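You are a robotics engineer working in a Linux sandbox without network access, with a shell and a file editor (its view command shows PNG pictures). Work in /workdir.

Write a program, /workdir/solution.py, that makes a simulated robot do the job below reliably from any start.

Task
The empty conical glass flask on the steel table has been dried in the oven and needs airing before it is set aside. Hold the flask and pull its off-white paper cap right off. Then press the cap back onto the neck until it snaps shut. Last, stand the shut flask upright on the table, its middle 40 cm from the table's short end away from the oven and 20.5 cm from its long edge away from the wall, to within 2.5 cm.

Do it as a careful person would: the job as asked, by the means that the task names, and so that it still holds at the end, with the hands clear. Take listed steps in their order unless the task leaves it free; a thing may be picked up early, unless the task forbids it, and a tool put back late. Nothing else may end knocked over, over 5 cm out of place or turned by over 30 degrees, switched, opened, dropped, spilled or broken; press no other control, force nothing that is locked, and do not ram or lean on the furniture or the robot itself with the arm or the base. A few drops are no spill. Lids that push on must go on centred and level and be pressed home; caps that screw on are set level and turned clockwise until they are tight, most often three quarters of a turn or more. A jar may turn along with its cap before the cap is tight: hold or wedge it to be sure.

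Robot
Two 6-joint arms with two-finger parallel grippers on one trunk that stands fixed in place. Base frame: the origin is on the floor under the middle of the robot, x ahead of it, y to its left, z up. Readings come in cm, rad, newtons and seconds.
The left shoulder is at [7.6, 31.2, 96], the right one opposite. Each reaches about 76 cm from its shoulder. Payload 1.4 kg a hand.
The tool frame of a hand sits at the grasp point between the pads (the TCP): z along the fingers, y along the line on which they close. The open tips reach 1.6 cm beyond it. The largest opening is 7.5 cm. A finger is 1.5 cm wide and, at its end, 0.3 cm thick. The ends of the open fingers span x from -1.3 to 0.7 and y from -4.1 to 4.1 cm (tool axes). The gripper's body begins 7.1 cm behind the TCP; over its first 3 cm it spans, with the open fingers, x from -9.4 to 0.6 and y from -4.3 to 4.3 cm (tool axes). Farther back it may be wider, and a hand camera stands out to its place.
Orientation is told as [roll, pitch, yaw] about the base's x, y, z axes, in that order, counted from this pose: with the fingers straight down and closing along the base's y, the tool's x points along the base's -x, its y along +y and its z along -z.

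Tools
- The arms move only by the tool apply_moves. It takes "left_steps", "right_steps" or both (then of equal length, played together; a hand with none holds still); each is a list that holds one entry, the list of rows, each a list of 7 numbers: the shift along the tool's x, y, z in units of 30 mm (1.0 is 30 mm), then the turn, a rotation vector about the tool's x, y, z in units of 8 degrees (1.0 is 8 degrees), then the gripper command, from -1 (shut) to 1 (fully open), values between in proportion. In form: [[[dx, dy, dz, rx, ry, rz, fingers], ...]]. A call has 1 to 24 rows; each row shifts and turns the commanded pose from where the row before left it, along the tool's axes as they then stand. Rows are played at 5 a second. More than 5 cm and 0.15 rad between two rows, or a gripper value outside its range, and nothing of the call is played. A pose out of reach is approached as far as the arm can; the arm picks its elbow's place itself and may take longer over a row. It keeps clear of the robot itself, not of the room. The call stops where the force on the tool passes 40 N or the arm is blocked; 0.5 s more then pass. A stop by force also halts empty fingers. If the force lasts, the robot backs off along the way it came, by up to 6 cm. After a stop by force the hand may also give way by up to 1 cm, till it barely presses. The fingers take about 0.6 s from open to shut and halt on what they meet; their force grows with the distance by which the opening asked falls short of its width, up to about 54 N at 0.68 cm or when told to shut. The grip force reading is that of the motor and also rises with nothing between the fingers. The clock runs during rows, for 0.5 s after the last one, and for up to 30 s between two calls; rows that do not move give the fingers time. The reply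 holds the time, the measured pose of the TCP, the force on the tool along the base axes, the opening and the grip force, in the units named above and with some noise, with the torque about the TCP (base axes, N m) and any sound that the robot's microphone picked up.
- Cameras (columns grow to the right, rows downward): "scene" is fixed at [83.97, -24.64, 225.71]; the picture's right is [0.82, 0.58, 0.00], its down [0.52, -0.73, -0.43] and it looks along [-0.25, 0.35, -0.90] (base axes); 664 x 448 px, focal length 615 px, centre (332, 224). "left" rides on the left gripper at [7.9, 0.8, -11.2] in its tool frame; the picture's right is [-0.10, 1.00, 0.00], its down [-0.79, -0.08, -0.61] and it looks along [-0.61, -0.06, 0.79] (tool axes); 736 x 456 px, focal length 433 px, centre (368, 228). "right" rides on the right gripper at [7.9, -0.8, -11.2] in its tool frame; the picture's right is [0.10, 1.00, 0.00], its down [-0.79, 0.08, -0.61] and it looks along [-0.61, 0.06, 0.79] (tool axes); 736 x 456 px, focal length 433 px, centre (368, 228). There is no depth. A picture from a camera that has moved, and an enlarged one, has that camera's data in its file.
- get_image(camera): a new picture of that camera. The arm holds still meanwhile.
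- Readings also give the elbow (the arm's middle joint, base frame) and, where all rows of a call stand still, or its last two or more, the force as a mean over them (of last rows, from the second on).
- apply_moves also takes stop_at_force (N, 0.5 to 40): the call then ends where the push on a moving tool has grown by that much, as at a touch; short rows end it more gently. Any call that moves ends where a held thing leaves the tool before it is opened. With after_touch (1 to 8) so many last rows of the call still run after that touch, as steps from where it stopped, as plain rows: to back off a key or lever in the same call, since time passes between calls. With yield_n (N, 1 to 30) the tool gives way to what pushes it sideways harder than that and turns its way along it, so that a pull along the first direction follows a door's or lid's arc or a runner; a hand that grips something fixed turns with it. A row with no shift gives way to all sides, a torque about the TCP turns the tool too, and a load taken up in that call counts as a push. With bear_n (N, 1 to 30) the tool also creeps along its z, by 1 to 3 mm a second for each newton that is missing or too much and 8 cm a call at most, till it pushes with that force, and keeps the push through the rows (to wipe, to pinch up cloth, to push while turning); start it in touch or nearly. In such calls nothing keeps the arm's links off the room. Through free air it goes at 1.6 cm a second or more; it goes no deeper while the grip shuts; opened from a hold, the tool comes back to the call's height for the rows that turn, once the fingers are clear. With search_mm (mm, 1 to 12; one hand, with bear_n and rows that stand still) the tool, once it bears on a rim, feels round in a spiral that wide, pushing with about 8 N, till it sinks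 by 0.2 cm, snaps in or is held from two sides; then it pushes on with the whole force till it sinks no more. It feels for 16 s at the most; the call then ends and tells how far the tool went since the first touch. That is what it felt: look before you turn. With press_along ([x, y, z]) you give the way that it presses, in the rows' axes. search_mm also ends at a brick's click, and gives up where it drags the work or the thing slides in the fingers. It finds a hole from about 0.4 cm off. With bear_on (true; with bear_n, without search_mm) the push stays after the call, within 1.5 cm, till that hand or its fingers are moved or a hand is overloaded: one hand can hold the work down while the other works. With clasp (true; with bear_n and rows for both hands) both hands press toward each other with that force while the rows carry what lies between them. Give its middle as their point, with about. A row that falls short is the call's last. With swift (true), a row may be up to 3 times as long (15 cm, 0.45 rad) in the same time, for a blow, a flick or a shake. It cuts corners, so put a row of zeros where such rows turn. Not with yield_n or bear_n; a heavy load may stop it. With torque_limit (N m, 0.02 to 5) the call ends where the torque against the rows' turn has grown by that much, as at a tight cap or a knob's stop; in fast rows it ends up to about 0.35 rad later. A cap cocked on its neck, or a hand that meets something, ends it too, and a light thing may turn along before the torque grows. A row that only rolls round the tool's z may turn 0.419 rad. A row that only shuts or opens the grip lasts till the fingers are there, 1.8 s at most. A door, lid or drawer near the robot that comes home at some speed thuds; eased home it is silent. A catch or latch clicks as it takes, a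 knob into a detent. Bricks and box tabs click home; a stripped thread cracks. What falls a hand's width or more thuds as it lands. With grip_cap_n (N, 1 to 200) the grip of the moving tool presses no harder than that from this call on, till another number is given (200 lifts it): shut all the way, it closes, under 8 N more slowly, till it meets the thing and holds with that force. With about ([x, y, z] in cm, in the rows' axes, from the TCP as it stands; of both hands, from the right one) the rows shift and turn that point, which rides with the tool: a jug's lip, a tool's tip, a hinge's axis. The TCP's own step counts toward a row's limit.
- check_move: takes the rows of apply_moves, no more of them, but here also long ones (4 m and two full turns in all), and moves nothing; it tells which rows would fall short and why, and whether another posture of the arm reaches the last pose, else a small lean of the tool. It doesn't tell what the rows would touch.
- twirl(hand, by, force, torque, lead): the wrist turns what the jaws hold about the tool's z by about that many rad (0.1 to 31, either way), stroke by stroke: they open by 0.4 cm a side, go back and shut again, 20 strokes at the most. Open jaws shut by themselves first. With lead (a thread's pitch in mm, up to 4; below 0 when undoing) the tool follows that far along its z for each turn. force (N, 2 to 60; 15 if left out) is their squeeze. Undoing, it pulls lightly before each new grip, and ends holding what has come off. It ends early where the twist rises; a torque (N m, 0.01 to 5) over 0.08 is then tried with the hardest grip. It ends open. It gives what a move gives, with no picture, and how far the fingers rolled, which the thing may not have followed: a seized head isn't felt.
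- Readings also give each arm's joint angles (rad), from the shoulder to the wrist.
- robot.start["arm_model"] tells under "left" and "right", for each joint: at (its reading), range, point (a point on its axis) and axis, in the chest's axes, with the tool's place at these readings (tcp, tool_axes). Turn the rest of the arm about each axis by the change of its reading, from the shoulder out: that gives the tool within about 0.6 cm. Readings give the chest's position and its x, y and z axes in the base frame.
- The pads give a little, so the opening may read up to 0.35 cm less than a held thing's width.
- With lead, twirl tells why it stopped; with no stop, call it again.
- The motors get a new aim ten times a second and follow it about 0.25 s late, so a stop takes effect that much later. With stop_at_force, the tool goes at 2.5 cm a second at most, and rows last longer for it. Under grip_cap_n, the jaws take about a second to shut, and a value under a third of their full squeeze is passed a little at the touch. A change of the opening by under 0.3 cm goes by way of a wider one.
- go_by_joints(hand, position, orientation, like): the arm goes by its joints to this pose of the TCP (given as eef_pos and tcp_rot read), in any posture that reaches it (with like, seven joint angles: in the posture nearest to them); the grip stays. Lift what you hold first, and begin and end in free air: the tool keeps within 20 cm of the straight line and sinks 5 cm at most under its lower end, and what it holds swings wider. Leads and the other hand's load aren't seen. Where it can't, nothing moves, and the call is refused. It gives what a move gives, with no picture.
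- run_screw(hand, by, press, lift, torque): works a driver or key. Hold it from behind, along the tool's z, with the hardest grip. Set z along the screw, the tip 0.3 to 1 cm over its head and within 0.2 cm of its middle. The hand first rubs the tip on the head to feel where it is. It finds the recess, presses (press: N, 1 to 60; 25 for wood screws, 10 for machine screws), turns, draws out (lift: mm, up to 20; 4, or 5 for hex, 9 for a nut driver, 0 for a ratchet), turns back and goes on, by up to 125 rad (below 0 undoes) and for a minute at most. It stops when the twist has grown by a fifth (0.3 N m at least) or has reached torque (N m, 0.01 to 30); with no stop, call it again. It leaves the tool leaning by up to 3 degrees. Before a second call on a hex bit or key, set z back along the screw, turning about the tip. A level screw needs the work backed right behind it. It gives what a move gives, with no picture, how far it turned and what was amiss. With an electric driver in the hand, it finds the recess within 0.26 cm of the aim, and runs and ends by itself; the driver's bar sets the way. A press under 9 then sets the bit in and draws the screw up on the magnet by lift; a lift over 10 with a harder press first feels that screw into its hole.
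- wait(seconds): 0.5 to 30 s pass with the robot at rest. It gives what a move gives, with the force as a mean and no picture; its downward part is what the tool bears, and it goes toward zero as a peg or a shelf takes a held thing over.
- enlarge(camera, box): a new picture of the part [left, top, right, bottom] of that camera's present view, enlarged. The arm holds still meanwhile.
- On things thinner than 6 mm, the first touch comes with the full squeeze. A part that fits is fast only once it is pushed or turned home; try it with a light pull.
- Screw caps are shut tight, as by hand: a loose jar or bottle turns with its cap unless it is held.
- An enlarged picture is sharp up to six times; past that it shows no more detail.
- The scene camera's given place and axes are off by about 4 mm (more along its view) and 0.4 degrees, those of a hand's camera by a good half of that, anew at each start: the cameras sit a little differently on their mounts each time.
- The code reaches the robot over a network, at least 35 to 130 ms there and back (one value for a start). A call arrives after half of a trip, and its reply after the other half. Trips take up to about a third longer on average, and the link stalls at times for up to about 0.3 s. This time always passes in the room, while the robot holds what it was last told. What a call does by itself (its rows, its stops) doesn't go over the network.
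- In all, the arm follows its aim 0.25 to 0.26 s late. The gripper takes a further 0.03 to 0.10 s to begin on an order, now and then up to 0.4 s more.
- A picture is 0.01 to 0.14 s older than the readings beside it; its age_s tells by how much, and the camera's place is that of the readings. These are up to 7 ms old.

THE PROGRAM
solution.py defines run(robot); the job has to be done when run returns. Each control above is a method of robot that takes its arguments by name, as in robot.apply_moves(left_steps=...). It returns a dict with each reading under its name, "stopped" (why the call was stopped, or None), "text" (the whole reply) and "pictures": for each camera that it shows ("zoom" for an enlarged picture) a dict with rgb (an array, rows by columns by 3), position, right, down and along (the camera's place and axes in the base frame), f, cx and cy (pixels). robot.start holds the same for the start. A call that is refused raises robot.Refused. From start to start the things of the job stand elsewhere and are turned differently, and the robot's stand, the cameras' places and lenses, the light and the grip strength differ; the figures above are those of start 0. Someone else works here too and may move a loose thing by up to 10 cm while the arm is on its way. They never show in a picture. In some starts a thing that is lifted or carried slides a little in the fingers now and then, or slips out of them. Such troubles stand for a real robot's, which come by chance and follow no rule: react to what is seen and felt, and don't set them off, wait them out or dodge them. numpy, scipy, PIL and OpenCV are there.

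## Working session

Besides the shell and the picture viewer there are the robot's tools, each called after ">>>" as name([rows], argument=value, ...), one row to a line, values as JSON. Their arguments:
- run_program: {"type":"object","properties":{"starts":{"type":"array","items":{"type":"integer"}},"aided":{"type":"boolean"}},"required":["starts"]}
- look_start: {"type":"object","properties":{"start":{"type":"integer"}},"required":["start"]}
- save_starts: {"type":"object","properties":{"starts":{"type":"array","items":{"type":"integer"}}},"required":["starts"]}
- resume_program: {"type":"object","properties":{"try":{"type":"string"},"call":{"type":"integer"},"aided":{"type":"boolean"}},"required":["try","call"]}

Start 0 reads:
t: 0.0
left_eef_pos: [23.67, 46.26, 103.45]
left_tcp_rot: [0.009, 0.002, 0.005]
left_force: [-0.6, 0.6, -0.2]
left_wrist_torque: [0.01, -0.01, 0.01]
left_opening: 7.49
left_finger_force: 0.1
left_joint angles: [-0.632, 0.024, 0.0, 1.585, 1.529, 1.58, -0.627]
left_elbow: [8.09, 31.37, 122.11]
right_eef_pos: [39.86, -29.72, 88.47]
right_tcp_rot: [0.007, -0.007, 0.007]
right_force: [-0.3, 0.3, 0.2]
right_wrist_torque: [-0.01, 0.0, 0.03]
right_opening: 7.5
right_finger_force: 0.2
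right_joint angles: [0.005, 0.466, 0.0, 1.628, 1.04, 1.562, -0.003]
right_elbow: [20.02, -29.84, 119.69]
chest position: [0.01, 0.0, 96.02]
chest axes: [[1.0, 0.0, 0.0], [0.0, 1.0, 0.0], [0.0, 0.0, 1.0]]
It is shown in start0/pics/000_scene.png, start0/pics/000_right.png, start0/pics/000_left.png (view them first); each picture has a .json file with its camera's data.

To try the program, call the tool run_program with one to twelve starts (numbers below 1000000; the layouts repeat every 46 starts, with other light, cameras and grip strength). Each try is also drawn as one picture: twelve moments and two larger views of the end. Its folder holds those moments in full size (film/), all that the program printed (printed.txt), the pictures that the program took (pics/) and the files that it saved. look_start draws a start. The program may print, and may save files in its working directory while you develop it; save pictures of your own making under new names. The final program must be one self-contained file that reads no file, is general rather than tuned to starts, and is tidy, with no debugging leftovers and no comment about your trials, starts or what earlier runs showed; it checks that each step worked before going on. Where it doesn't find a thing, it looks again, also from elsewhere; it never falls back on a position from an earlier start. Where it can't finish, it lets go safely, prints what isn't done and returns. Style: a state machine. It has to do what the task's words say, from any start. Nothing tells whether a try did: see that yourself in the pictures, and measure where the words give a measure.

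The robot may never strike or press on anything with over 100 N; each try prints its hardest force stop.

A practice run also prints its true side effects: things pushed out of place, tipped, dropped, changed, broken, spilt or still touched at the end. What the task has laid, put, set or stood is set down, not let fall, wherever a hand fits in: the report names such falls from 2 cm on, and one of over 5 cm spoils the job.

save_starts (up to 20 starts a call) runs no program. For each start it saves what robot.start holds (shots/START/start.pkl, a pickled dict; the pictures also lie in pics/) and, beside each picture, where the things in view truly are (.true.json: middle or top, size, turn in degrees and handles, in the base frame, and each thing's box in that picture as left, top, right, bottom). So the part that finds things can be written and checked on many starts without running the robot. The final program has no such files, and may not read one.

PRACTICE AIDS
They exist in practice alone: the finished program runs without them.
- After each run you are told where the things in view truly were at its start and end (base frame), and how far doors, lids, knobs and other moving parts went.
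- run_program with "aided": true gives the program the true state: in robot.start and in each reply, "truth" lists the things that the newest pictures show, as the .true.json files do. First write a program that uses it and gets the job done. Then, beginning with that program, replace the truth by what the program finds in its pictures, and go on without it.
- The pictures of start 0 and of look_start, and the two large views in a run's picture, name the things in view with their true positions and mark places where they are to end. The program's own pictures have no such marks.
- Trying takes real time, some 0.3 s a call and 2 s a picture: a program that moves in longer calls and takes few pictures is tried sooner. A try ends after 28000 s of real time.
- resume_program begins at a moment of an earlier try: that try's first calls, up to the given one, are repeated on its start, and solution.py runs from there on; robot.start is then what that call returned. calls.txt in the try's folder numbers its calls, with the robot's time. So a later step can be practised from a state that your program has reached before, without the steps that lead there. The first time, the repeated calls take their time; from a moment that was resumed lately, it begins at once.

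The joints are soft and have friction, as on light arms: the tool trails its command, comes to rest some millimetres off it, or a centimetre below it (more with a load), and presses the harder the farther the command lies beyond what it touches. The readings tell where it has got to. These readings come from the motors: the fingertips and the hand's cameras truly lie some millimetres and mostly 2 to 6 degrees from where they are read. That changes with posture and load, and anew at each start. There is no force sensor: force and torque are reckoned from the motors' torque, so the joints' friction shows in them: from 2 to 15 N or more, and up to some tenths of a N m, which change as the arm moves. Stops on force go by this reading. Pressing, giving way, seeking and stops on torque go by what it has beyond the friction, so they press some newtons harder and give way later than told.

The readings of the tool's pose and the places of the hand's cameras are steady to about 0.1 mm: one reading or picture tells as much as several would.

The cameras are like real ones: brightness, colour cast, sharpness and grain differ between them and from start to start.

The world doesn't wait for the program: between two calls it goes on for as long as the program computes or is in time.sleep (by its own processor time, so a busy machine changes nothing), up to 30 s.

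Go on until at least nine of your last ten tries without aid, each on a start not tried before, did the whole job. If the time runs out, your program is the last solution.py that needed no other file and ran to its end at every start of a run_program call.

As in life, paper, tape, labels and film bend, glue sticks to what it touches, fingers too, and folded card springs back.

```bash
cd /workdir; ls -laR . | head -50; cat start0/pics/*.json; nproc; free -g; python3 -c "import cv2, scipy, numpy; print(cv2.__version__, scipy.__version__, numpy.__version__)"
```

```text
.:
total 16
drwxr-xr-x  4 agent agent 4096 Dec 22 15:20 .
drwxr-xr-x 22 root  root  4096 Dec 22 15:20 ..
drwxr-xr-x  2 agent agent 4096 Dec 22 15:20 pics
drwxr-xr-x  3 agent agent 4096 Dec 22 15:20 start0

./pics:
total 8
drwxr-xr-x 2 agent agent 4096 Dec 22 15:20 .
drwxr-xr-x 4 agent agent 4096 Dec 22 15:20 ..

./start0:
total 12
drwxr-xr-x 3 agent agent 4096 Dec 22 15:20 .
drwxr-xr-x 4 agent agent 4096 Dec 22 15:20 ..
drwxr-xr-x 2 agent agent 4096 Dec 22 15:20 pics

./start0/pics:
total 1368
drwxr-xr-x 2 agent agent   4096 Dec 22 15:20 .
drwxr-xr-x 3 agent agent   4096 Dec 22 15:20 ..
-rw-r--r-- 1 agent agent    196 Jan  1  1970 000_left.json
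-rw-r--r-- 1 agent agent 387396 Jan  1  1970 000_left.png
-rw-r--r-- 1 agent agent    196 Jan  1  1970 000_right.json
-rw-r--r-- 1 agent agent 562529 Jan  1  1970 000_right.png
-rw-r--r-- 1 agent agent    196 Jan  1  1970 000_scene.json
-rw-r--r-- 1 agent agent 421942 Jan  1  1970 000_scene.png
{"position": [15.84, 46.9, 114.56], "right": [0.0928, 0.9957, 0.0075], "down": [0.7883, -0.0781, 0.6103], "along": [0.6082, -0.0507, -0.7921], "f": 433.1, "cx": 368.0, "cy": 228.0, "age_s": 0.051}{"position": [31.76, -30.67, 99.64], "right": [-0.1044, 0.9946, 0.0055], "down": [0.7824, 0.0787, 0.6177], "along": [0.6138, 0.0688, -0.7864], "f": 433.1, "cx": 368.0, "cy": 228.0, "age_s": 0.044}{"position": [83.97, -24.64, 225.71], "right": [0.8161, 0.5779, 0.0], "down": [0.5204, -0.7349, -0.4347], "along": [-0.2512, 0.3548, -0.9006], "f": 615.4, "cx": 332.0, "cy": 224.0, "age_s": 0.112}2
               total        used        free      shared  buff/cache   available
Mem:               3           0           3           0           0           3
Swap:              0           0           0
4.12.0 1.16.1 2.3.5
```

View /workdir/start0/pics/000_scene.png

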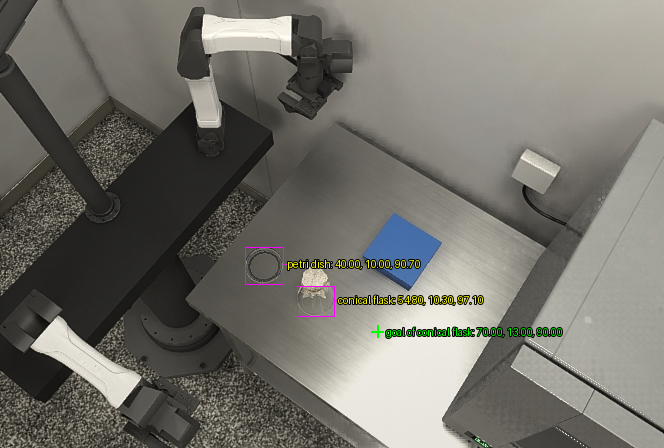

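View /workdir/start0/pics/000_right.png

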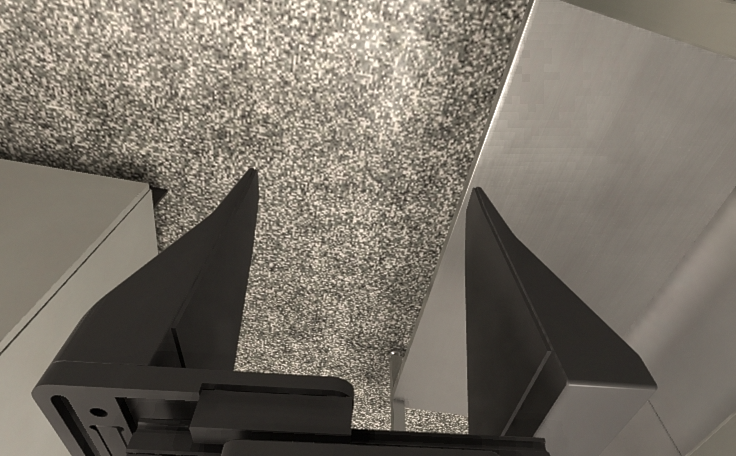

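View /workdir/start0/pics/000_left.png

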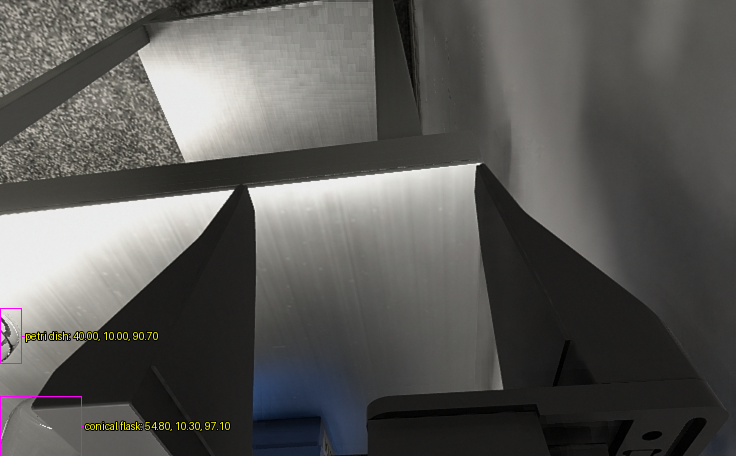

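>>> save_starts(starts=[0,1,2,3,4,5,6,7,8,9,10,11,12,13,14,15,16,17,18,19])

```text
shots/0: start.pkl, pics/000_scene.true.json, pics/000_right.true.json, pics/000_left.true.json
shots/1: start.pkl, pics/000_scene.true.json, pics/000_right.true.json, pics/000_left.true.json
shots/2: start.pkl, pics/000_scene.true.json, pics/000_right.true.json, pics/000_left.true.json
shots/3: start.pkl, pics/000_scene.true.json, pics/000_right.true.json, pics/000_left.true.json
shots/4: start.pkl, pics/000_scene.true.json, pics/000_right.true.json, pics/000_left.true.json
shots/5: start.pkl, pics/000_scene.true.json, pics/000_right.true.json, pics/000_left.true.json
shots/6: start.pkl, pics/000_scene.true.json, pics/000_right.true.json, pics/000_left.true.json
shots/7: start.pkl, pics/000_scene.true.json, pics/000_right.true.json, pics/000_left.true.json
shots/8: start.pkl, pics/000_scene.true.json, pics/000_right.true.json, pics/000_left.true.json
shots/9: start.pkl, pics/000_scene.true.json, pics/000_right.true.json, pics/000_left.true.json
shots/10: start.pkl, pics/000_scene.true.json, pics/000_right.true.json, pics/000_left.true.json
shots/11: start.pkl, pics/000_scene.true.json, pics/000_right.true.json, pics/000_left.true.json
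shots/12: start.pkl, pics/000_scene.true.json, pics/000_right.true.json, pics/000_left.true.json
shots/13: start.pkl, pics/000_scene.true.json, pics/000_right.true.json, pics/000_left.true.json
shots/14: start.pkl, pics/000_scene.true.json, pics/000_right.true.json, pics/000_left.true.json
shots/15: start.pkl, pics/000_scene.true.json, pics/000_right.true.json, pics/000_left.true.json
shots/16: start.pkl, pics/000_scene.true.json, pics/000_right.true.json, pics/000_left.true.json
shots/17: start.pkl, pics/000_scene.true.json, pics/000_right.true.json, pics/000_left.true.json
shots/18: start.pkl, pics/000_scene.true.json, pics/000_right.true.json, pics/000_left.true.json
shots/19: start.pkl, pics/000_scene.true.json, pics/000_right.true.json, pics/000_left.true.json
```

>>> look_start(start=1)

```text
t: 0.0
left_eef_pos: [23.68, 46.0, 103.33]
left_tcp_rot: [-0.007, 0.0, 0.005]
left_force: [-0.1, -0.1, -0.3]
left_wrist_torque: [-0.02, -0.01, 0.03]
left_opening: 7.49
left_finger_force: 0.1
left_joint angles: [-0.632, 0.026, 0.0, 1.587, 1.534, 1.566, -0.625]
left_elbow: [8.13, 31.61, 122.24]
right_eef_pos: [39.78, -30.06, 88.44]
right_tcp_rot: [0.007, -0.004, 0.0]
right_force: [-1.1, 0.1, 0.9]
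right_wrist_torque: [0.0, 0.0, -0.01]
right_opening: 7.51
right_finger_force: 0.1
right_joint angles: [-0.005, 0.468, 0.0, 1.628, 1.042, 1.564, -0.005]
right_elbow: [19.94, -30.26, 119.59]
chest position: [0.01, 0.0, 96.0]
chest axes: [[1.0, 0.0, 0.0], [0.0, 1.0, 0.0], [0.0, 0.0, 1.0]]
pictures: runs/002_start1/pics/000_scene.png, runs/002_start1/pics/000_right.png, runs/002_start1/pics/000_left.png
```

```bash
cd /workdir; cat shots/0/pics/*.true.json; echo; python3 -c "
import pickle
d=pickle.load(open('shots/0/start.pkl','rb'))
for k,v in d.items():
    if k=='pictures':
        for c,p in v.items(): print(c,{a:(b if a!='rgb' else b.shape) for a,b in p.items()})
    else: print(k,repr(v))
"; for i in $(seq 0 19); do echo $i; cat shots/$i/pics/000_scene.true.json; echo; cat shots/$i/pics/000_scene.json; echo; done
```

```text
{"time_s": 0.0, "things": [{"name": "conical flask", "centre": [54.8, 10.3, 97.1], "size": [8.5, 8.5, 14.2], "yaw": -19.0, "tilt": 0, "foot_top_z": [90.0, 104.2], "box": [0, 396, 81, 456]}, {"name": "prep table top", "top": [90.0, 22.4, 90.0], "size": [119.0, 57.6], "yaw": 0.0}, {"name": "petri dish", "centre": [40.0, 10.0, 90.7], "size": [8.8, 8.8, 1.4], "yaw": -180.0, "tilt": 0, "foot_top_z": [90.0, 91.4], "box": [0, 308, 21, 363]}]}{"time_s": 0.0, "things": [{"name": "conical flask", "centre": [54.8, 10.3, 97.1], "size": [8.5, 8.5, 14.2], "yaw": -19.0, "tilt": 0, "foot_top_z": [90.0, 104.2]}, {"name": "prep table top", "top": [90.0, 22.4, 90.0], "size": [119.0, 57.6], "yaw": 0.0}, {"name": "petri dish", "centre": [40.0, 10.0, 90.7], "size": [8.8, 8.8, 1.4], "yaw": -180.0, "tilt": 0, "foot_top_z": [90.0, 91.4]}]}{"time_s": 0.0, "things": [{"name": "conical flask", "centre": [54.8, 10.3, 97.1], "size": [8.5, 8.5, 14.2], "yaw": -19.0, "tilt": 0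, "foot_top_z": [90.0, 104.2], "box": [297, 286, 334, 316]}, {"name": "prep table top", "top": [90.0, 22.4, 90.0], "size": [119.0, 57.6], "yaw": 0.0}, {"name": "petri dish", "centre": [40.0, 10.0, 90.7], "size": [8.8, 8.8, 1.4], "yaw": -180.0, "tilt": 0, "foot_top_z": [90.0, 91.4], "box": [245, 247, 283, 284]}]}
stopped None
text 't: 0.0\nleft_eef_pos: [23.67, 46.26, 103.45]\nleft_tcp_rot: [0.009, 0.002, 0.005]\nleft_force: [-0.6, 0.6, -0.2]\nleft_wrist_torque: [0.01, -0.01, 0.01]\nleft_opening: 7.49\nleft_finger_force: 0.1\nleft_joint angles: [-0.632, 0.024, 0.0, 1.585, 1.529, 1.58, -0.627]\nleft_elbow: [8.09, 31.37, 122.11]\nright_eef_pos: [39.86, -29.72, 88.47]\nright_tcp_rot: [0.007, -0.007, 0.007]\nright_force: [-0.3, 0.3, 0.2]\nright_wrist_torque: [-0.01, 0.0, 0.03]\nright_opening: 7.5\nright_finger_force: 0.2\nright_joint angles: [0.005, 0.466, 0.0, 1.628, 1.04, 1.562, -0.003]\nright_elbow: [20.02, -29.84, 119.69]\nchest position: [0.01, 0.0, 96.02]\nchest axes: [[1.0, 0.0, 0.0], [0.0, 1.0, 0.0], [0.0, 0.0, 1.0]]'
t 0.0
left_eef_pos [23.67, 46.26, 103.45]
left_tcp_rot [0.009, 0.002, 0.005]
left_force [-0.6, 0.6, -0.2]
left_wrist_torque [0.01, -0.01, 0.01]
left_opening 7.49
left_finger_force 0.1
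left_joint angles [-0.632, 0.024, 0.0, 1.585, 1.529, 1.58, -0.627]
left_elbow [8.09, 31.37, 122.11]
right_eef_pos [39.86, -29.72, 88.47]
right_tcp_rot [0.007, -0.007, 0.007]
right_force [-0.3, 0.3, 0.2]
right_wrist_torque [-0.01, 0.0, 0.03]
right_opening 7.5
right_finger_force 0.2
right_joint angles [0.005, 0.466, 0.0, 1.628, 1.04, 1.562, -0.003]
right_elbow [20.02, -29.84, 119.69]
chest position [0.01, 0.0, 96.02]
chest axes [[1.0, 0.0, 0.0], [0.0, 1.0, 0.0], [0.0, 0.0, 1.0]]
scene {'position': array([ 83.97, -24.64, 225.71]), 'right': array([0.8161, 0.5779, 0.    ]), 'down': array([ 0.5204, -0.7349, -0.4347]), 'along': array([-0.2512,  0.3548, -0.9006]), 'f': 615.4, 'cx': 332.0, 'cy': 224.0, 'age_s': 0.112, 'rgb': (448, 664, 3)}
right {'position': array([ 31.76, -30.67,  99.64]), 'right': array([-0.1044,  0.9946,  0.0055]), 'down': array([0.7824, 0.0787, 0.6177]), 'along': array([ 0.6138,  0.0688, -0.7864]), 'f': 433.1, 'cx': 368.0, 'cy': 228.0, 'age_s': 0.044, 'rgb': (456, 736, 3)}
left {'position': array([ 15.84,  46.9 , 114.56]), 'right': array([0.0928, 0.9957, 0.0075]), 'down': array([ 0.7883, -0.0781,  0.6103]), 'along': array([ 0.6082, -0.0507, -0.7921]), 'f': 433.1, 'cx': 368.0, 'cy': 228.0, 'age_s': 0.051, 'rgb': (456, 736, 3)}
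arm_model {'left': {'at': [-0.63129, 0.02391, 0.0, 1.58441, 1.52926, 1.57917, -0.62622], 'range': [[-2.58309, 3.01942], [-1.53589, 2.05949], [0.0, 0.0], [0.03491, 3.05433], [-1.53589, 1.53589], [0.03491, 3.10669], [-2.05949, 2.05949]], 'point': [[6.0, 30.0, -4.09], [7.62, 31.18, 0.0], [7.62, 31.18, 0.0], [8.12, 31.55, 26.39], [28.07, 46.13, 31.47], [31.28, 48.48, 24.09], [28.09, 46.18, 20.54]], 'axis': [[0.0, 0.0, -1.0], [-0.5902, 0.8073, 0.0], [0.0, 0.0, 0.0], [-0.5902, 0.8073, 0.0], [-0.5902, 0.8073, 0.0], [0.8072, 0.5902, 0.004], [0.0017, -0.0091, 1.0]], 'slides': [False, False, False, False, False, False, False], 'tcp': [23.66, 46.28, 7.45], 'tool_axes': [[-1.0, -0.0051, 0.0017], [-0.0051, 0.9999, 0.0091], [-0.0017, 0.0091, -1.0]]}, 'right': {'at': [0.00471, 0.46653, 0.0, 1.62822, 1.04039, 1.56294, -0.00279], 'range': [[-2.58309, 3.01942], [-1.53589, 2.05949], [0.0, 0.0], [0.03491, 3.05433], [-1.53589, 1.53589], [0.03491, 3.10669], [-2.05949, 2.05949]], 'point': [[6.0, -30.0, -4.09], [8.0, -29.99, 0.0], [8.0, -29.99, 0.0], [19.88, -29.93, 23.58], [44.09, -29.82, 16.52], [48.09, -29.8, 9.14], [44.16, -29.79, 5.59]], 'axis': [[0.0, 0.0, 1.0], [-0.0047, 1.0, 0.0], [0.0, 0.0, 0.0], [-0.0047, 1.0, 0.0], [-0.0047, 1.0, 0.0], [-1.0, -0.0047, -0.0065], [0.0065, 0.0079, -0.9999]], 'slides': [False, False, False, False, False, False, False], 'tcp': [39.85, -29.72, -7.54], 'tool_axes': [[-1.0, -0.0074, -0.0065], [-0.0075, 0.9999, 0.0078], [0.0065, 0.0079, -0.9999]]}}
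0
{"time_s": 0.0, "things": [{"name": "conical flask", "centre": [54.8, 10.3, 97.1], "size": [8.5, 8.5, 14.2], "yaw": -19.0, "tilt": 0, "foot_top_z": [90.0, 104.2], "box": [297, 286, 334, 316]}, {"name": "prep table top", "top": [90.0, 22.4, 90.0], "size": [119.0, 57.6], "yaw": 0.0}, {"name": "petri dish", "centre": [40.0, 10.0, 90.7], "size": [8.8, 8.8, 1.4], "yaw": -180.0, "tilt": 0, "foot_top_z": [90.0, 91.4], "box": [245, 247, 283, 284]}]}
{"position": [83.97, -24.64, 225.71], "right": [0.8161, 0.5779, 0.0], "down": [0.5204, -0.7349, -0.4347], "along": [-0.2512, 0.3548, -0.9006], "f": 615.4, "cx": 332.0, "cy": 224.0, "age_s": 0.112}
1
{"time_s": 0.0, "things": [{"name": "conical flask", "centre": [56.5, 20.1, 97.1], "size": [8.5, 8.5, 14.2], "yaw": 97.0, "tilt": 0, "foot_top_z": [90.0, 104.2], "box": [321, 265, 358, 296]}, {"name": "prep table top", "top": [90.0, 22.4, 90.0], "size": [119.0, 57.6], "yaw": 0.0}, {"name": "petri dish", "centre": [40.0, 10.0, 90.7], "size": [8.8, 8.8, 1.4], "yaw": -180.0, "tilt": 0, "foot_top_z": [90.0, 91.4], "box": [237, 271, 276, 309]}, {"name": "paper cover", "centre": [56.5, 20.1, 102.7], "size": [4.7, 4.7, 5.0], "yaw": 97.0, "tilt": 0, "foot_top_z": [100.2, 105.2], "box": [326, 246, 356, 280]}]}
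{"position": [73.29, -23.06, 225.61], "right": [0.9097, 0.4152, 0.0], "down": [0.3787, -0.8298, -0.4099], "along": [-0.1702, 0.3729, -0.9121], "f": 615.4, "cx": 332.0, "cy": 224.0, "age_s": 0.059}
2
{"time_s": 0.0, "things": [{"name": "conical flask", "centre": [57.9, -3.4, 97.1], "size": [8.5, 8.5, 14.2], "yaw": -107.0, "tilt": 0, "foot_top_z": [90.0, 104.2], "box": [349, 237, 388, 273]}, {"name": "prep table top", "top": [77.4, -25.0, 90.0], "size": [119.0, 57.6], "yaw": -90.0}, {"name": "petri dish", "centre": [65.0, 25.0, 90.7], "size": [8.8, 8.8, 1.4], "yaw": 90.0, "tilt": 0, "foot_top_z": [90.0, 91.4], "box": [479, 231, 520, 270]}, {"name": "paper cover", "centre": [57.9, -3.4, 102.7], "size": [4.7, 4.7, 5.0], "yaw": -107.0, "tilt": 0, "foot_top_z": [100.2, 105.2], "box": [353, 227, 386, 260]}]}
{"position": [82.38, -18.54, 225.23], "right": [0.2705, 0.9627, 0.0], "down": [0.9326, -0.2621, -0.248], "along": [-0.2387, 0.0671, -0.9688], "f": 615.4, "cx": 332.0, "cy": 224.0, "age_s": 0.067}
3
{"time_s": 0.0, "things": [{"name": "conical flask", "centre": [54.2, 2.7, 97.1], "size": [8.5, 8.5, 14.2], "yaw": 78.0, "tilt": 0, "foot_top_z": [90.0, 104.2], "box": [313, 214, 350, 246]}, {"name": "prep table top", "top": [90.0, 12.4, 90.0], "size": [119.0, 57.6], "yaw": 0.0}, {"name": "sample box lid", "centre": [61.4, 30.0, 94.1], "size": [13.3, 13.3, 1.6], "yaw": -180.0, "tilt": 0, "foot_top_z": [93.3, 94.9], "box": [399, 258, 478, 338]}, {"name": "sample box", "centre": [61.4, 30.0, 92.3], "size": [12.6, 12.6, 4.7], "yaw": -180.0, "tilt": 0, "foot_top_z": [90.0, 94.7]}, {"name": "paper cover", "centre": [54.2, 2.7, 102.7], "size": [4.7, 4.7, 5.0], "yaw": 78.0, "tilt": 0, "foot_top_z": [100.2, 105.2], "box": [316, 199, 347, 233]}, {"name": "petri dish", "centre": [40.0, 0.0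, 90.7], "size": [8.8, 8.8, 1.4], "yaw": -180.0, "tilt": 0, "foot_top_z": [90.0, 91.4], "box": [323, 150, 361, 188]}, {"name": "oven flex", "centre": [88.3, 42.7, 104.2], "corners": [[97.0, 39.5, 105.0], [96.8, 41.4, 104.7], [80.7, 43.2, 107.6], [80.7, 43.2, 107.6]], "top_z": 109.5, "box": [465, 410, 483, 448]}]}
{"position": [86.55, 15.64, 226.05], "right": [-0.3507, 0.9365, 0.0], "down": [0.9062, 0.3393, -0.2522], "along": [-0.2362, -0.0884, -0.9677], "f": 615.4, "cx": 332.0, "cy": 224.0, "age_s": 0.115}
4
{"time_s": 0.0, "things": [{"name": "conical flask", "centre": [59.6, 1.8, 97.1], "size": [8.5, 8.5, 14.2], "yaw": -34.0, "tilt": 0, "foot_top_z": [90.0, 104.2], "box": [325, 235, 363, 267]}, {"name": "prep table top", "top": [90.0, 12.4, 90.0], "size": [119.0, 57.6], "yaw": 0.0}, {"name": "sample box lid", "centre": [65.0, 36.4, 94.1], "size": [13.3, 13.3, 1.6], "yaw": -180.0, "tilt": 0, "foot_top_z": [93.3, 94.9], "box": [457, 168, 540, 246]}, {"name": "sample box", "centre": [65.0, 36.4, 92.3], "size": [12.6, 12.6, 4.7], "yaw": -180.0, "tilt": 0, "foot_top_z": [90.0, 94.7], "box": [457, 195, 483, 247]}, {"name": "paper cover", "centre": [59.6, 1.8, 102.7], "size": [4.7, 4.7, 5.0], "yaw": -34.0, "tilt": 0, "foot_top_z": [100.2, 105.2], "box": [328, 225, 359, 259]}, {"name": "petri dish", "centre": [40.0, 0.0, 90.7], "size": [8.8, 8.8, 1.4], "yaw": -180.0, "tilt": 0, "foot_top_z": [90.0, 91.4], "box": [283, 155, 322, 193]}, {"name": "oven flex", "centre": [88.3, 42.7, 104.2], "corners": [[97.0, 39.5, 105.0], [96.8, 41.4, 104.7], [80.7, 43.2, 107.6], [80.7, 43.2, 107.6]], "top_z": 109.5, "box": [578, 247, 607, 310]}]}
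{"position": [80.22, -9.77, 225.22], "right": [0.3998, 0.9166, 0.0], "down": [0.8959, -0.3908, -0.211], "along": [-0.1934, 0.0844, -0.9775], "f": 615.4, "cx": 332.0, "cy": 224.0, "age_s": 0.124}
5
{"time_s": 0.0, "things": [{"name": "conical flask", "centre": [55.1, 2.5, 97.1], "size": [8.5, 8.5, 14.2], "yaw": -90.0, "tilt": 0, "foot_top_z": [90.0, 104.2], "box": [328, 198, 367, 237]}, {"name": "prep table top", "top": [90.0, 12.4, 90.0], "size": [119.0, 57.6], "yaw": 0.0}, {"name": "sample box lid", "centre": [60.8, 30.0, 94.1], "size": [13.3, 13.3, 1.6], "yaw": -180.0, "tilt": 0, "foot_top_z": [93.3, 94.9], "box": [440, 222, 510, 292]}, {"name": "sample box", "centre": [60.8, 30.0, 92.3], "size": [12.6, 12.6, 4.7], "yaw": -180.0, "tilt": 0, "foot_top_z": [90.0, 94.7], "box": [439, 226, 445, 283]}, {"name": "paper cover", "centre": [55.1, 2.5, 102.7], "size": [4.7, 4.7, 5.0], "yaw": -90.0, "tilt": 0, "foot_top_z": [100.2, 105.2], "box": [330, 197, 363, 229]}, {"name": "petri dish", "centre": [40.0, 0.0, 90.7], "size": [8.8, 8.8, 1.4], "yaw": -180.0, "tilt": 0, "foot_top_z": [90.0, 91.4], "box": [323, 127, 363, 168]}, {"name": "oven flex", "centre": [88.3, 42.7, 104.2], "corners": [[97.0, 39.5, 105.0], [96.8, 41.4, 104.7], [80.7, 43.2, 107.6], [80.7, 43.2, 107.6]], "top_z": 109.5, "box": [535, 368, 551, 442]}]}
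{"position": [65.55, 0.26, 224.16], "right": [-0.1041, 0.9946, 0.0], "down": [0.992, 0.1038, -0.0725], "along": [-0.0721, -0.0075, -0.9974], "f": 615.4, "cx": 332.0, "cy": 224.0, "age_s": 0.022}
6
{"time_s": 0.0, "things": [{"name": "conical flask", "centre": [57.0, -5.7, 97.1], "size": [8.5, 8.5, 14.2], "yaw": -105.0, "tilt": 0, "foot_top_z": [90.0, 104.2], "box": [264, 199, 302, 233]}, {"name": "prep table top", "top": [90.0, 12.4, 90.0], "size": [119.0, 57.6], "yaw": 0.0}, {"name": "sample box lid", "centre": [65.0, 26.3, 94.1], "size": [13.3, 13.3, 1.6], "yaw": -180.0, "tilt": 0, "foot_top_z": [93.3, 94.9], "box": [319, 296, 410, 389]}, {"name": "sample box", "centre": [65.0, 26.3, 92.3], "size": [12.6, 12.6, 4.7], "yaw": -180.0, "tilt": 0, "foot_top_z": [90.0, 94.7]}, {"name": "petri dish", "centre": [40.0, 0.0, 90.7], "size": [8.8, 8.8, 1.4], "yaw": -180.0, "tilt": 0, "foot_top_z": [90.0, 91.4], "box": [335, 160, 374, 199]}, {"name": "paper cover", "centre": [57.0, -5.7, 102.7], "size": [4.7, 4.7, 5.0], "yaw": -105.0, "tilt": 0, "foot_top_z": [100.2, 105.2], "box": [264, 186, 295, 220]}, {"name": "oven flex", "centre": [88.3, 42.7, 104.2], "corners": [[97.0, 39.5, 105.0], [96.8, 41.4, 104.7], [80.7, 43.2, 107.6], [80.7, 43.2, 107.6]], "top_z": 109.5}]}
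{"position": [74.38, 25.63, 223.16], "right": [-0.6934, 0.7205, 0.0], "down": [0.7009, 0.6745, -0.2322], "along": [-0.1673, -0.161, -0.9727], "f": 615.4, "cx": 332.0, "cy": 224.0, "age_s": 0.073}
7
{"time_s": 0.0, "things": [{"name": "conical flask", "centre": [57.2, -0.3, 97.1], "size": [8.5, 8.5, 14.2], "yaw": -143.0, "tilt": 0, "foot_top_z": [90.0, 104.2], "box": [331, 217, 368, 247]}, {"name": "prep table top", "top": [77.4, -35.0, 90.0], "size": [119.0, 57.6], "yaw": -90.0}, {"name": "petri dish", "centre": [65.0, 15.0, 90.7], "size": [8.8, 8.8, 1.4], "yaw": 90.0, "tilt": 0, "foot_top_z": [90.0, 91.4], "box": [405, 206, 444, 244]}, {"name": "paper cover", "centre": [57.2, -0.3, 102.7], "size": [4.7, 4.7, 5.0], "yaw": -143.0, "tilt": 0, "foot_top_z": [100.2, 105.2], "box": [334, 200, 366, 234]}]}
{"position": [87.53, -21.4, 226.71], "right": [0.5032, 0.8642, 0.0], "down": [0.8314, -0.4841, -0.2728], "along": [-0.2358, 0.1373, -0.9621], "f": 615.4, "cx": 332.0, "cy": 224.0, "age_s": 0.021}
8
{"time_s": 0.0, "things": [{"name": "conical flask", "centre": [54.7, 6.1, 97.1], "size": [8.5, 8.5, 14.2], "yaw": 95.0, "tilt": 0, "foot_top_z": [90.0, 104.2], "box": [321, 222, 359, 255]}, {"name": "prep table top", "top": [90.0, 12.4, 90.0], "size": [119.0, 57.6], "yaw": 0.0}, {"name": "sample box lid", "centre": [65.0, 37.4, 94.1], "size": [13.3, 13.3, 1.6], "yaw": 180.0, "tilt": 0, "foot_top_z": [93.3, 94.9], "box": [433, 136, 519, 218]}, {"name": "sample box", "centre": [65.0, 37.4, 92.3], "size": [12.6, 12.6, 4.7], "yaw": -180.0, "tilt": 0, "foot_top_z": [90.0, 94.7], "box": [433, 178, 474, 219]}, {"name": "paper cover", "centre": [54.7, 6.1, 102.7], "size": [4.7, 4.7, 5.0], "yaw": 95.0, "tilt": 0, "foot_top_z": [100.2, 105.2], "box": [325, 209, 356, 244]}, {"name": "petri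 dish", "centre": [40.0, 0.0, 90.7], "size": [8.8, 8.8, 1.4], "yaw": -180.0, "tilt": 0, "foot_top_z": [90.0, 91.4], "box": [257, 188, 296, 227]}, {"name": "oven flex", "centre": [88.3, 42.7, 104.2], "corners": [[97.0, 39.5, 105.0], [96.8, 41.4, 104.7], [80.7, 43.2, 107.6], [80.7, 43.2, 107.6]], "top_z": 109.5, "box": [564, 193, 607, 247]}]}
{"position": [74.91, -14.39, 224.36], "right": [0.6627, 0.7489, 0.0], "down": [0.7279, -0.6442, -0.2348], "along": [-0.1759, 0.1556, -0.972], "f": 615.4, "cx": 332.0, "cy": 224.0, "age_s": 0.097}
9
{"time_s": 0.0, "things": [{"name": "conical flask", "centre": [63.6, -8.3, 97.1], "size": [8.5, 8.5, 14.2], "yaw": -155.0, "tilt": 0, "foot_top_z": [90.0, 104.2], "box": [366, 184, 406, 221]}, {"name": "prep table top", "top": [77.4, -25.0, 90.0], "size": [119.0, 57.6], "yaw": -90.0}, {"name": "petri dish", "centre": [65.0, 25.0, 90.7], "size": [8.8, 8.8, 1.4], "yaw": 90.0, "tilt": 0, "foot_top_z": [90.0, 91.4], "box": [254, 77, 295, 118]}, {"name": "paper cover", "centre": [63.6, -8.3, 102.7], "size": [4.7, 4.7, 5.0], "yaw": -155.0, "tilt": 0, "foot_top_z": [100.2, 105.2], "box": [371, 175, 405, 212]}, {"name": "lab oven heat dial", "centre": [57.4, -68.0, 97.2], "handles": [[57.5, -68.0, 97.2]], "moves": "turns", "axis": [1.0, 0.0, 0.0], "pivot": [58.5, -68.0, 97.2], "now": -0.0, "shut_open": [0.0, 270.0], "box": [592, 414, 614, 434]}]}
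{"position": [37.37, -16.55, 218.87], "right": [0.6656, -0.7463, 0.0], "down": [-0.7369, -0.6573, -0.1579], "along": [0.1178, 0.1051, -0.9875], "f": 615.4, "cx": 332.0, "cy": 224.0, "age_s": 0.069}
10
{"time_s": 0.0, "things": [{"name": "conical flask", "centre": [70.4, 8.6, 97.1], "size": [8.5, 8.5, 14.2], "yaw": 100.0, "tilt": 0, "foot_top_z": [90.0, 104.2], "box": [371, 219, 409, 254]}, {"name": "prep table top", "top": [77.4, -25.0, 90.0], "size": [119.0, 57.6], "yaw": -90.0}, {"name": "petri dish", "centre": [65.0, 25.0, 90.7], "size": [8.8, 8.8, 1.4], "yaw": 90.0, "tilt": 0, "foot_top_z": [90.0, 91.4], "box": [405, 155, 443, 192]}, {"name": "paper cover", "centre": [70.4, 8.6, 102.7], "size": [4.7, 4.7, 5.0], "yaw": 100.0, "tilt": 0, "foot_top_z": [100.2, 105.2], "box": [379, 203, 409, 240]}]}
{"position": [90.23, -28.86, 223.2], "right": [0.6881, 0.7257, 0.0], "down": [0.6907, -0.6549, -0.3067], "along": [-0.2225, 0.211, -0.9518], "f": 615.4, "cx": 332.0, "cy": 224.0, "age_s": 0.061}
11
{"time_s": 0.0, "things": [{"name": "conical flask", "centre": [54.5, -2.6, 97.1], "size": [8.5, 8.5, 14.2], "yaw": -131.0, "tilt": 0, "foot_top_z": [90.0, 104.2], "box": [306, 209, 345, 243]}, {"name": "prep table top", "top": [90.0, 12.4, 90.0], "size": [119.0, 57.6], "yaw": 0.0}, {"name": "sample box lid", "centre": [65.0, 19.3, 94.1], "size": [13.3, 13.3, 1.6], "yaw": -180.0, "tilt": 0, "foot_top_z": [93.3, 94.9], "box": [396, 240, 460, 304]}, {"name": "sample box", "centre": [65.0, 19.3, 92.3], "size": [12.6, 12.6, 4.7], "yaw": -180.0, "tilt": 0, "foot_top_z": [90.0, 94.7]}, {"name": "petri dish", "centre": [40.0, 0.0, 90.7], "size": [8.8, 8.8, 1.4], "yaw": -180.0, "tilt": 0, "foot_top_z": [90.0, 91.4], "box": [318, 142, 358, 181]}, {"name": "paper cover", "centre": [54.5, -2.6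, 102.7], "size": [4.7, 4.7, 5.0], "yaw": -131.0, "tilt": 0, "foot_top_z": [100.2, 105.2], "box": [310, 201, 341, 232]}, {"name": "oven flex", "centre": [88.3, 42.7, 104.2], "corners": [[97.0, 39.5, 105.0], [96.8, 41.4, 104.7], [80.7, 43.2, 107.6], [80.7, 43.2, 107.6]], "top_z": 109.5, "box": [556, 348, 568, 419]}]}
{"position": [78.33, -0.77, 225.46], "right": [-0.0086, 1.0, 0.0], "down": [0.9832, 0.0085, -0.1825], "along": [-0.1825, -0.0016, -0.9832], "f": 615.4, "cx": 332.0, "cy": 224.0, "age_s": 0.078}
12
{"time_s": 0.0, "things": [{"name": "conical flask", "centre": [51.9, 7.8, 97.1], "size": [8.5, 8.5, 14.2], "yaw": 75.0, "tilt": 0, "foot_top_z": [90.0, 104.2], "box": [325, 206, 363, 239]}, {"name": "prep table top", "top": [90.0, 12.4, 90.0], "size": [119.0, 57.6], "yaw": 0.0}, {"name": "sample box lid", "centre": [68.8, 30.0, 94.1], "size": [13.3, 13.3, 1.6], "yaw": -180.0, "tilt": 0, "foot_top_z": [93.3, 94.9], "box": [365, 290, 448, 375]}, {"name": "paper cover", "centre": [51.9, 7.8, 102.7], "size": [4.7, 4.7, 5.0], "yaw": 75.0, "tilt": 0, "foot_top_z": [100.2, 105.2], "box": [329, 194, 359, 227]}, {"name": "sample box", "centre": [68.8, 30.0, 92.3], "size": [12.6, 12.6, 4.7], "yaw": -180.0, "tilt": 0, "foot_top_z": [90.0, 94.7]}, {"name": "petri dish", "centre": [40.0, 0.0, 90.7], "size": [8.8, 8.8, 1.4], "yaw": -180.0, "tilt": 0, "foot_top_z": [90.0, 91.4], "box": [315, 142, 354, 181]}, {"name": "oven flex", "centre": [88.3, 42.7, 104.2], "corners": [[97.0, 39.5, 105.0], [96.8, 41.4, 104.7], [80.7, 43.2, 107.6], [80.7, 43.2, 107.6]], "top_z": 109.5, "box": [434, 419, 452, 448]}]}
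{"position": [81.04, 18.97, 226.14], "right": [-0.4226, 0.9063, 0.0], "down": [0.8829, 0.4117, -0.2256], "along": [-0.2045, -0.0953, -0.9742], "f": 615.4, "cx": 332.0, "cy": 224.0, "age_s": 0.109}
13
{"time_s": 0.0, "things": [{"name": "conical flask", "centre": [60.0, -6.9, 97.1], "size": [8.5, 8.5, 14.2], "yaw": -180.0, "tilt": 0, "foot_top_z": [90.0, 104.2], "box": [269, 237, 307, 275]}, {"name": "prep table top", "top": [95.0, 17.4, 90.0], "size": [119.0, 57.6], "yaw": 0.0}, {"name": "petri dish", "centre": [45.0, 5.0, 90.7], "size": [8.8, 8.8, 1.4], "yaw": -180.0, "tilt": 0, "foot_top_z": [90.0, 91.4], "box": [281, 152, 320, 192]}, {"name": "paper cover", "centre": [60.0, -6.9, 102.7], "size": [4.7, 4.7, 5.0], "yaw": -180.0, "tilt": 0, "foot_top_z": [100.2, 105.2], "box": [269, 239, 300, 271]}, {"name": "sample box lid", "centre": [70.0, 20.1, 94.1], "size": [13.3, 13.3, 1.6], "yaw": -180.0, "tilt": 0, "foot_top_z": [93.3, 94.9], "box": [376, 190, 460, 274]}]}
{"position": [71.03, -2.23, 226.56], "right": [0.5129, 0.8585, 0.0], "down": [0.8535, -0.5099, -0.1078], "along": [-0.0926, 0.0553, -0.9942], "f": 615.4, "cx": 332.0, "cy": 224.0, "age_s": 0.063}
14
{"time_s": 0.0, "things": [{"name": "conical flask", "centre": [62.4, 7.8, 97.1], "size": [8.5, 8.5, 14.2], "yaw": -36.0, "tilt": 0, "foot_top_z": [90.0, 104.2], "box": [392, 208, 428, 242]}, {"name": "prep table top", "top": [86.5, -26.6, 90.0], "size": [119.0, 57.6], "yaw": -45.0}, {"name": "petri dish", "centre": [42.4, 0.0, 90.7], "size": [8.8, 8.8, 1.4], "yaw": 135.0, "tilt": 0, "foot_top_z": [90.0, 91.4], "box": [324, 148, 361, 184]}, {"name": "paper cover", "centre": [62.4, 7.8, 102.7], "size": [4.7, 4.7, 5.0], "yaw": -36.0, "tilt": 0, "foot_top_z": [100.2, 105.2], "box": [398, 199, 430, 232]}]}
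{"position": [85.54, -23.66, 230.96], "right": [0.4311, 0.9023, 0.0], "down": [0.8764, -0.4188, -0.2379], "along": [-0.2147, 0.1026, -0.9713], "f": 615.4, "cx": 332.0, "cy": 224.0, "age_s": 0.024}
15
{"time_s": 0.0, "things": [{"name": "conical flask", "centre": [59.7, 8.3, 97.1], "size": [8.5, 8.5, 14.2], "yaw": 112.0, "tilt": 0, "foot_top_z": [90.0, 104.2], "box": [312, 311, 351, 344]}, {"name": "prep table top", "top": [90.0, 22.4, 90.0], "size": [119.0, 57.6], "yaw": 0.0}, {"name": "petri dish", "centre": [40.0, 10.0, 90.7], "size": [8.8, 8.8, 1.4], "yaw": -180.0, "tilt": 0, "foot_top_z": [90.0, 91.4], "box": [239, 263, 278, 300]}, {"name": "sample box lid", "centre": [65.0, 36.9, 94.1], "size": [13.3, 13.3, 1.6], "yaw": -180.0, "tilt": 0, "foot_top_z": [93.3, 94.9], "box": [370, 191, 445, 262]}, {"name": "sample box", "centre": [65.0, 36.9, 92.3], "size": [12.6, 12.6, 4.7], "yaw": -180.0, "tilt": 0, "foot_top_z": [90.0, 94.7], "box": [371, 240, 421, 266]}]}
{"position": [77.7, -27.11, 224.48], "right": [0.8922, 0.4517, 0.0], "down": [0.4056, -0.8013, -0.4398], "along": [-0.1986, 0.3924, -0.8981], "f": 615.4, "cx": 332.0, "cy": 224.0, "age_s": 0.049}
16
{"time_s": 0.0, "things": [{"name": "conical flask", "centre": [69.9, -10.6, 97.1], "size": [8.5, 8.5, 14.2], "yaw": -88.0, "tilt": 0, "foot_top_z": [90.0, 104.2], "box": [389, 169, 429, 208]}, {"name": "prep table top", "top": [77.4, -25.0, 90.0], "size": [119.0, 57.6], "yaw": -90.0}, {"name": "petri dish", "centre": [65.0, 25.0, 90.7], "size": [8.8, 8.8, 1.4], "yaw": 90.0, "tilt": 0, "foot_top_z": [90.0, 91.4], "box": [265, 62, 305, 102]}, {"name": "paper cover", "centre": [69.9, -10.6, 102.7], "size": [4.7, 4.7, 5.0], "yaw": -88.0, "tilt": 0, "foot_top_z": [100.2, 105.2], "box": [398, 160, 433, 193]}, {"name": "lab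 oven heat dial", "centre": [57.4, -68.0, 97.2], "handles": [[57.5, -68.0, 97.2]], "moves": "turns", "axis": [1.0, 0.0, 0.0], "pivot": [58.5, -68.0, 97.2], "now": -0.0, "shut_open": [0.0, 270.0], "box": [555, 438, 570, 448]}]}
{"position": [38.65, -21.91, 219.55], "right": [0.7667, -0.6419, 0.0], "down": [-0.6324, -0.7553, -0.1721], "along": [0.1105, 0.1319, -0.9851], "f": 615.4, "cx": 332.0, "cy": 224.0, "age_s": 0.115}
17
{"time_s": 0.0, "things": [{"name": "conical flask", "centre": [62.1, -1.1, 97.1], "size": [8.5, 8.5, 14.2], "yaw": 163.0, "tilt": 0, "foot_top_z": [90.0, 104.2], "box": [273, 193, 311, 231]}, {"name": "prep table top", "top": [90.0, 22.4, 90.0], "size": [119.0, 57.6], "yaw": 0.0}, {"name": "paper cover", "centre": [62.1, -1.1, 102.7], "size": [4.7, 4.7, 5.0], "yaw": 163.0, "tilt": 0, "foot_top_z": [100.2, 105.2], "box": [273, 191, 304, 223]}, {"name": "petri dish", "centre": [40.0, 10.0, 90.7], "size": [8.8, 8.8, 1.4], "yaw": -180.0, "tilt": 0, "foot_top_z": [90.0, 91.4], "box": [366, 137, 404, 176]}]}
{"position": [69.86, 14.29, 229.96], "right": [-0.5296, 0.8483, 0.0], "down": [0.8447, 0.5273, -0.0914], "along": [-0.0775, -0.0484, -0.9958], "f": 615.4, "cx": 332.0, "cy": 224.0, "age_s": 0.086}
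18
{"time_s": 0.0, "things": [{"name": "conical flask", "centre": [55.2, 7.2, 97.1], "size": [8.5, 8.5, 14.2], "yaw": -86.0, "tilt": 0, "foot_top_z": [90.0, 104.2], "box": [398, 178, 436, 216]}, {"name": "prep table top", "top": [86.5, -26.6, 90.0], "size": [119.0, 57.6], "yaw": -45.0}, {"name": "petri dish", "centre": [42.4, 0.0, 90.7], "size": [8.8, 8.8, 1.4], "yaw": 135.0, "tilt": 0, "foot_top_z": [90.0, 91.4], "box": [337, 154, 376, 193]}, {"name": "paper cover", "centre": [55.2, 7.2, 102.7], "size": [4.7, 4.7, 5.0], "yaw": -86.0, "tilt": 0, "foot_top_z": [100.2, 105.2], "box": [408, 178, 439, 208]}]}
{"position": [54.03, -15.9, 228.75], "right": [0.6253, 0.7804, 0.0], "down": [0.7792, -0.6244, -0.0541], "along": [-0.0422, 0.0338, -0.9985], "f": 615.4, "cx": 332.0, "cy": 224.0, "age_s": 0.111}
19
{"time_s": 0.0, "things": [{"name": "conical flask", "centre": [53.5, 9.1, 97.1], "size": [8.5, 8.5, 14.2], "yaw": -142.0, "tilt": 0, "foot_top_z": [90.0, 104.2], "box": [299, 223, 337, 255]}, {"name": "prep table top", "top": [90.0, 22.4, 90.0], "size": [119.0, 57.6], "yaw": 0.0}, {"name": "petri dish", "centre": [40.0, 10.0, 90.7], "size": [8.8, 8.8, 1.4], "yaw": -180.0, "tilt": 0, "foot_top_z": [90.0, 91.4], "box": [243, 196, 283, 235]}, {"name": "sample box lid", "centre": [65.0, 44.6, 94.1], "size": [13.3, 13.3, 1.6], "yaw": -180.0, "tilt": 0, "foot_top_z": [93.3, 94.9], "box": [377, 74, 449, 143]}, {"name": "sample box", "centre": [65.0, 44.6, 92.3], "size": [12.6, 12.6, 4.7], "yaw": -180.0, "tilt": 0, "foot_top_z": [90.0, 94.7], "box": [378, 127, 430, 147]}, {"name": "paper cover", "centre": [53.5, 9.1, 102.7], "size": [4.7, 4.7, 5.0], "yaw": -142.0, "tilt": 0, "foot_top_z": [100.2, 105.2], "box": [301, 209, 333, 242]}]}
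{"position": [66.14, -19.91, 225.67], "right": [0.9488, 0.3158, 0.0], "down": [0.306, -0.9193, -0.2475], "along": [-0.0782, 0.2348, -0.9689], "f": 615.4, "cx": 332.0, "cy": 224.0, "age_s": 0.075}
```

View /workdir/runs/002_start1/pics/000_scene.png

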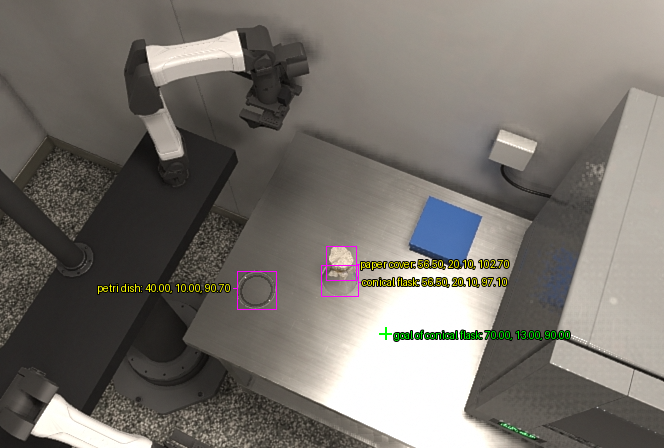

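```bash
cd /workdir; mkdir -p dev; cat > dev/mont.py <<'E'
import sys, cv2, numpy as np
def mont(ims, cols, out, labels=None):
    h=max(i.shape[0] for i in ims); w=max(i.shape[1] for i in ims)
    rows=(len(ims)+cols-1)//cols
    M=np.zeros((rows*h,cols*w,3),np.uint8)
    for k,i in enumerate(ims):
        i=i.copy()
        if i.ndim==2: i=np.dstack([i]*3)
        if labels: cv2.putText(i,str(labels[k]),(5,20),0,0.7,(0,255,255),2)
        M[k//cols*h:k//cols*h+i.shape[0],k%cols*w:k%cols*w+i.shape[1]]=i
    cv2.imwrite(out,M)
if __name__=='__main__':
    out=sys.argv[1]; cols=int(sys.argv[2]); fs=sys.argv[3:]
    mont([cv2.imread(f) for f in fs],cols,out,[f.replace('runs/','').replace('pics/','')[-40:] for f in fs])
E
python3 dev/mont.py dev/m1.png 3 shots/{2,3,4,5,6,7,8,9,10}/pics/000_scene.png; python3 dev/mont.py dev/m2.png 3 shots/{11,12,13,14,15,16,17,18,19}/pics/000_scene.png
```

```text
(no output)
```

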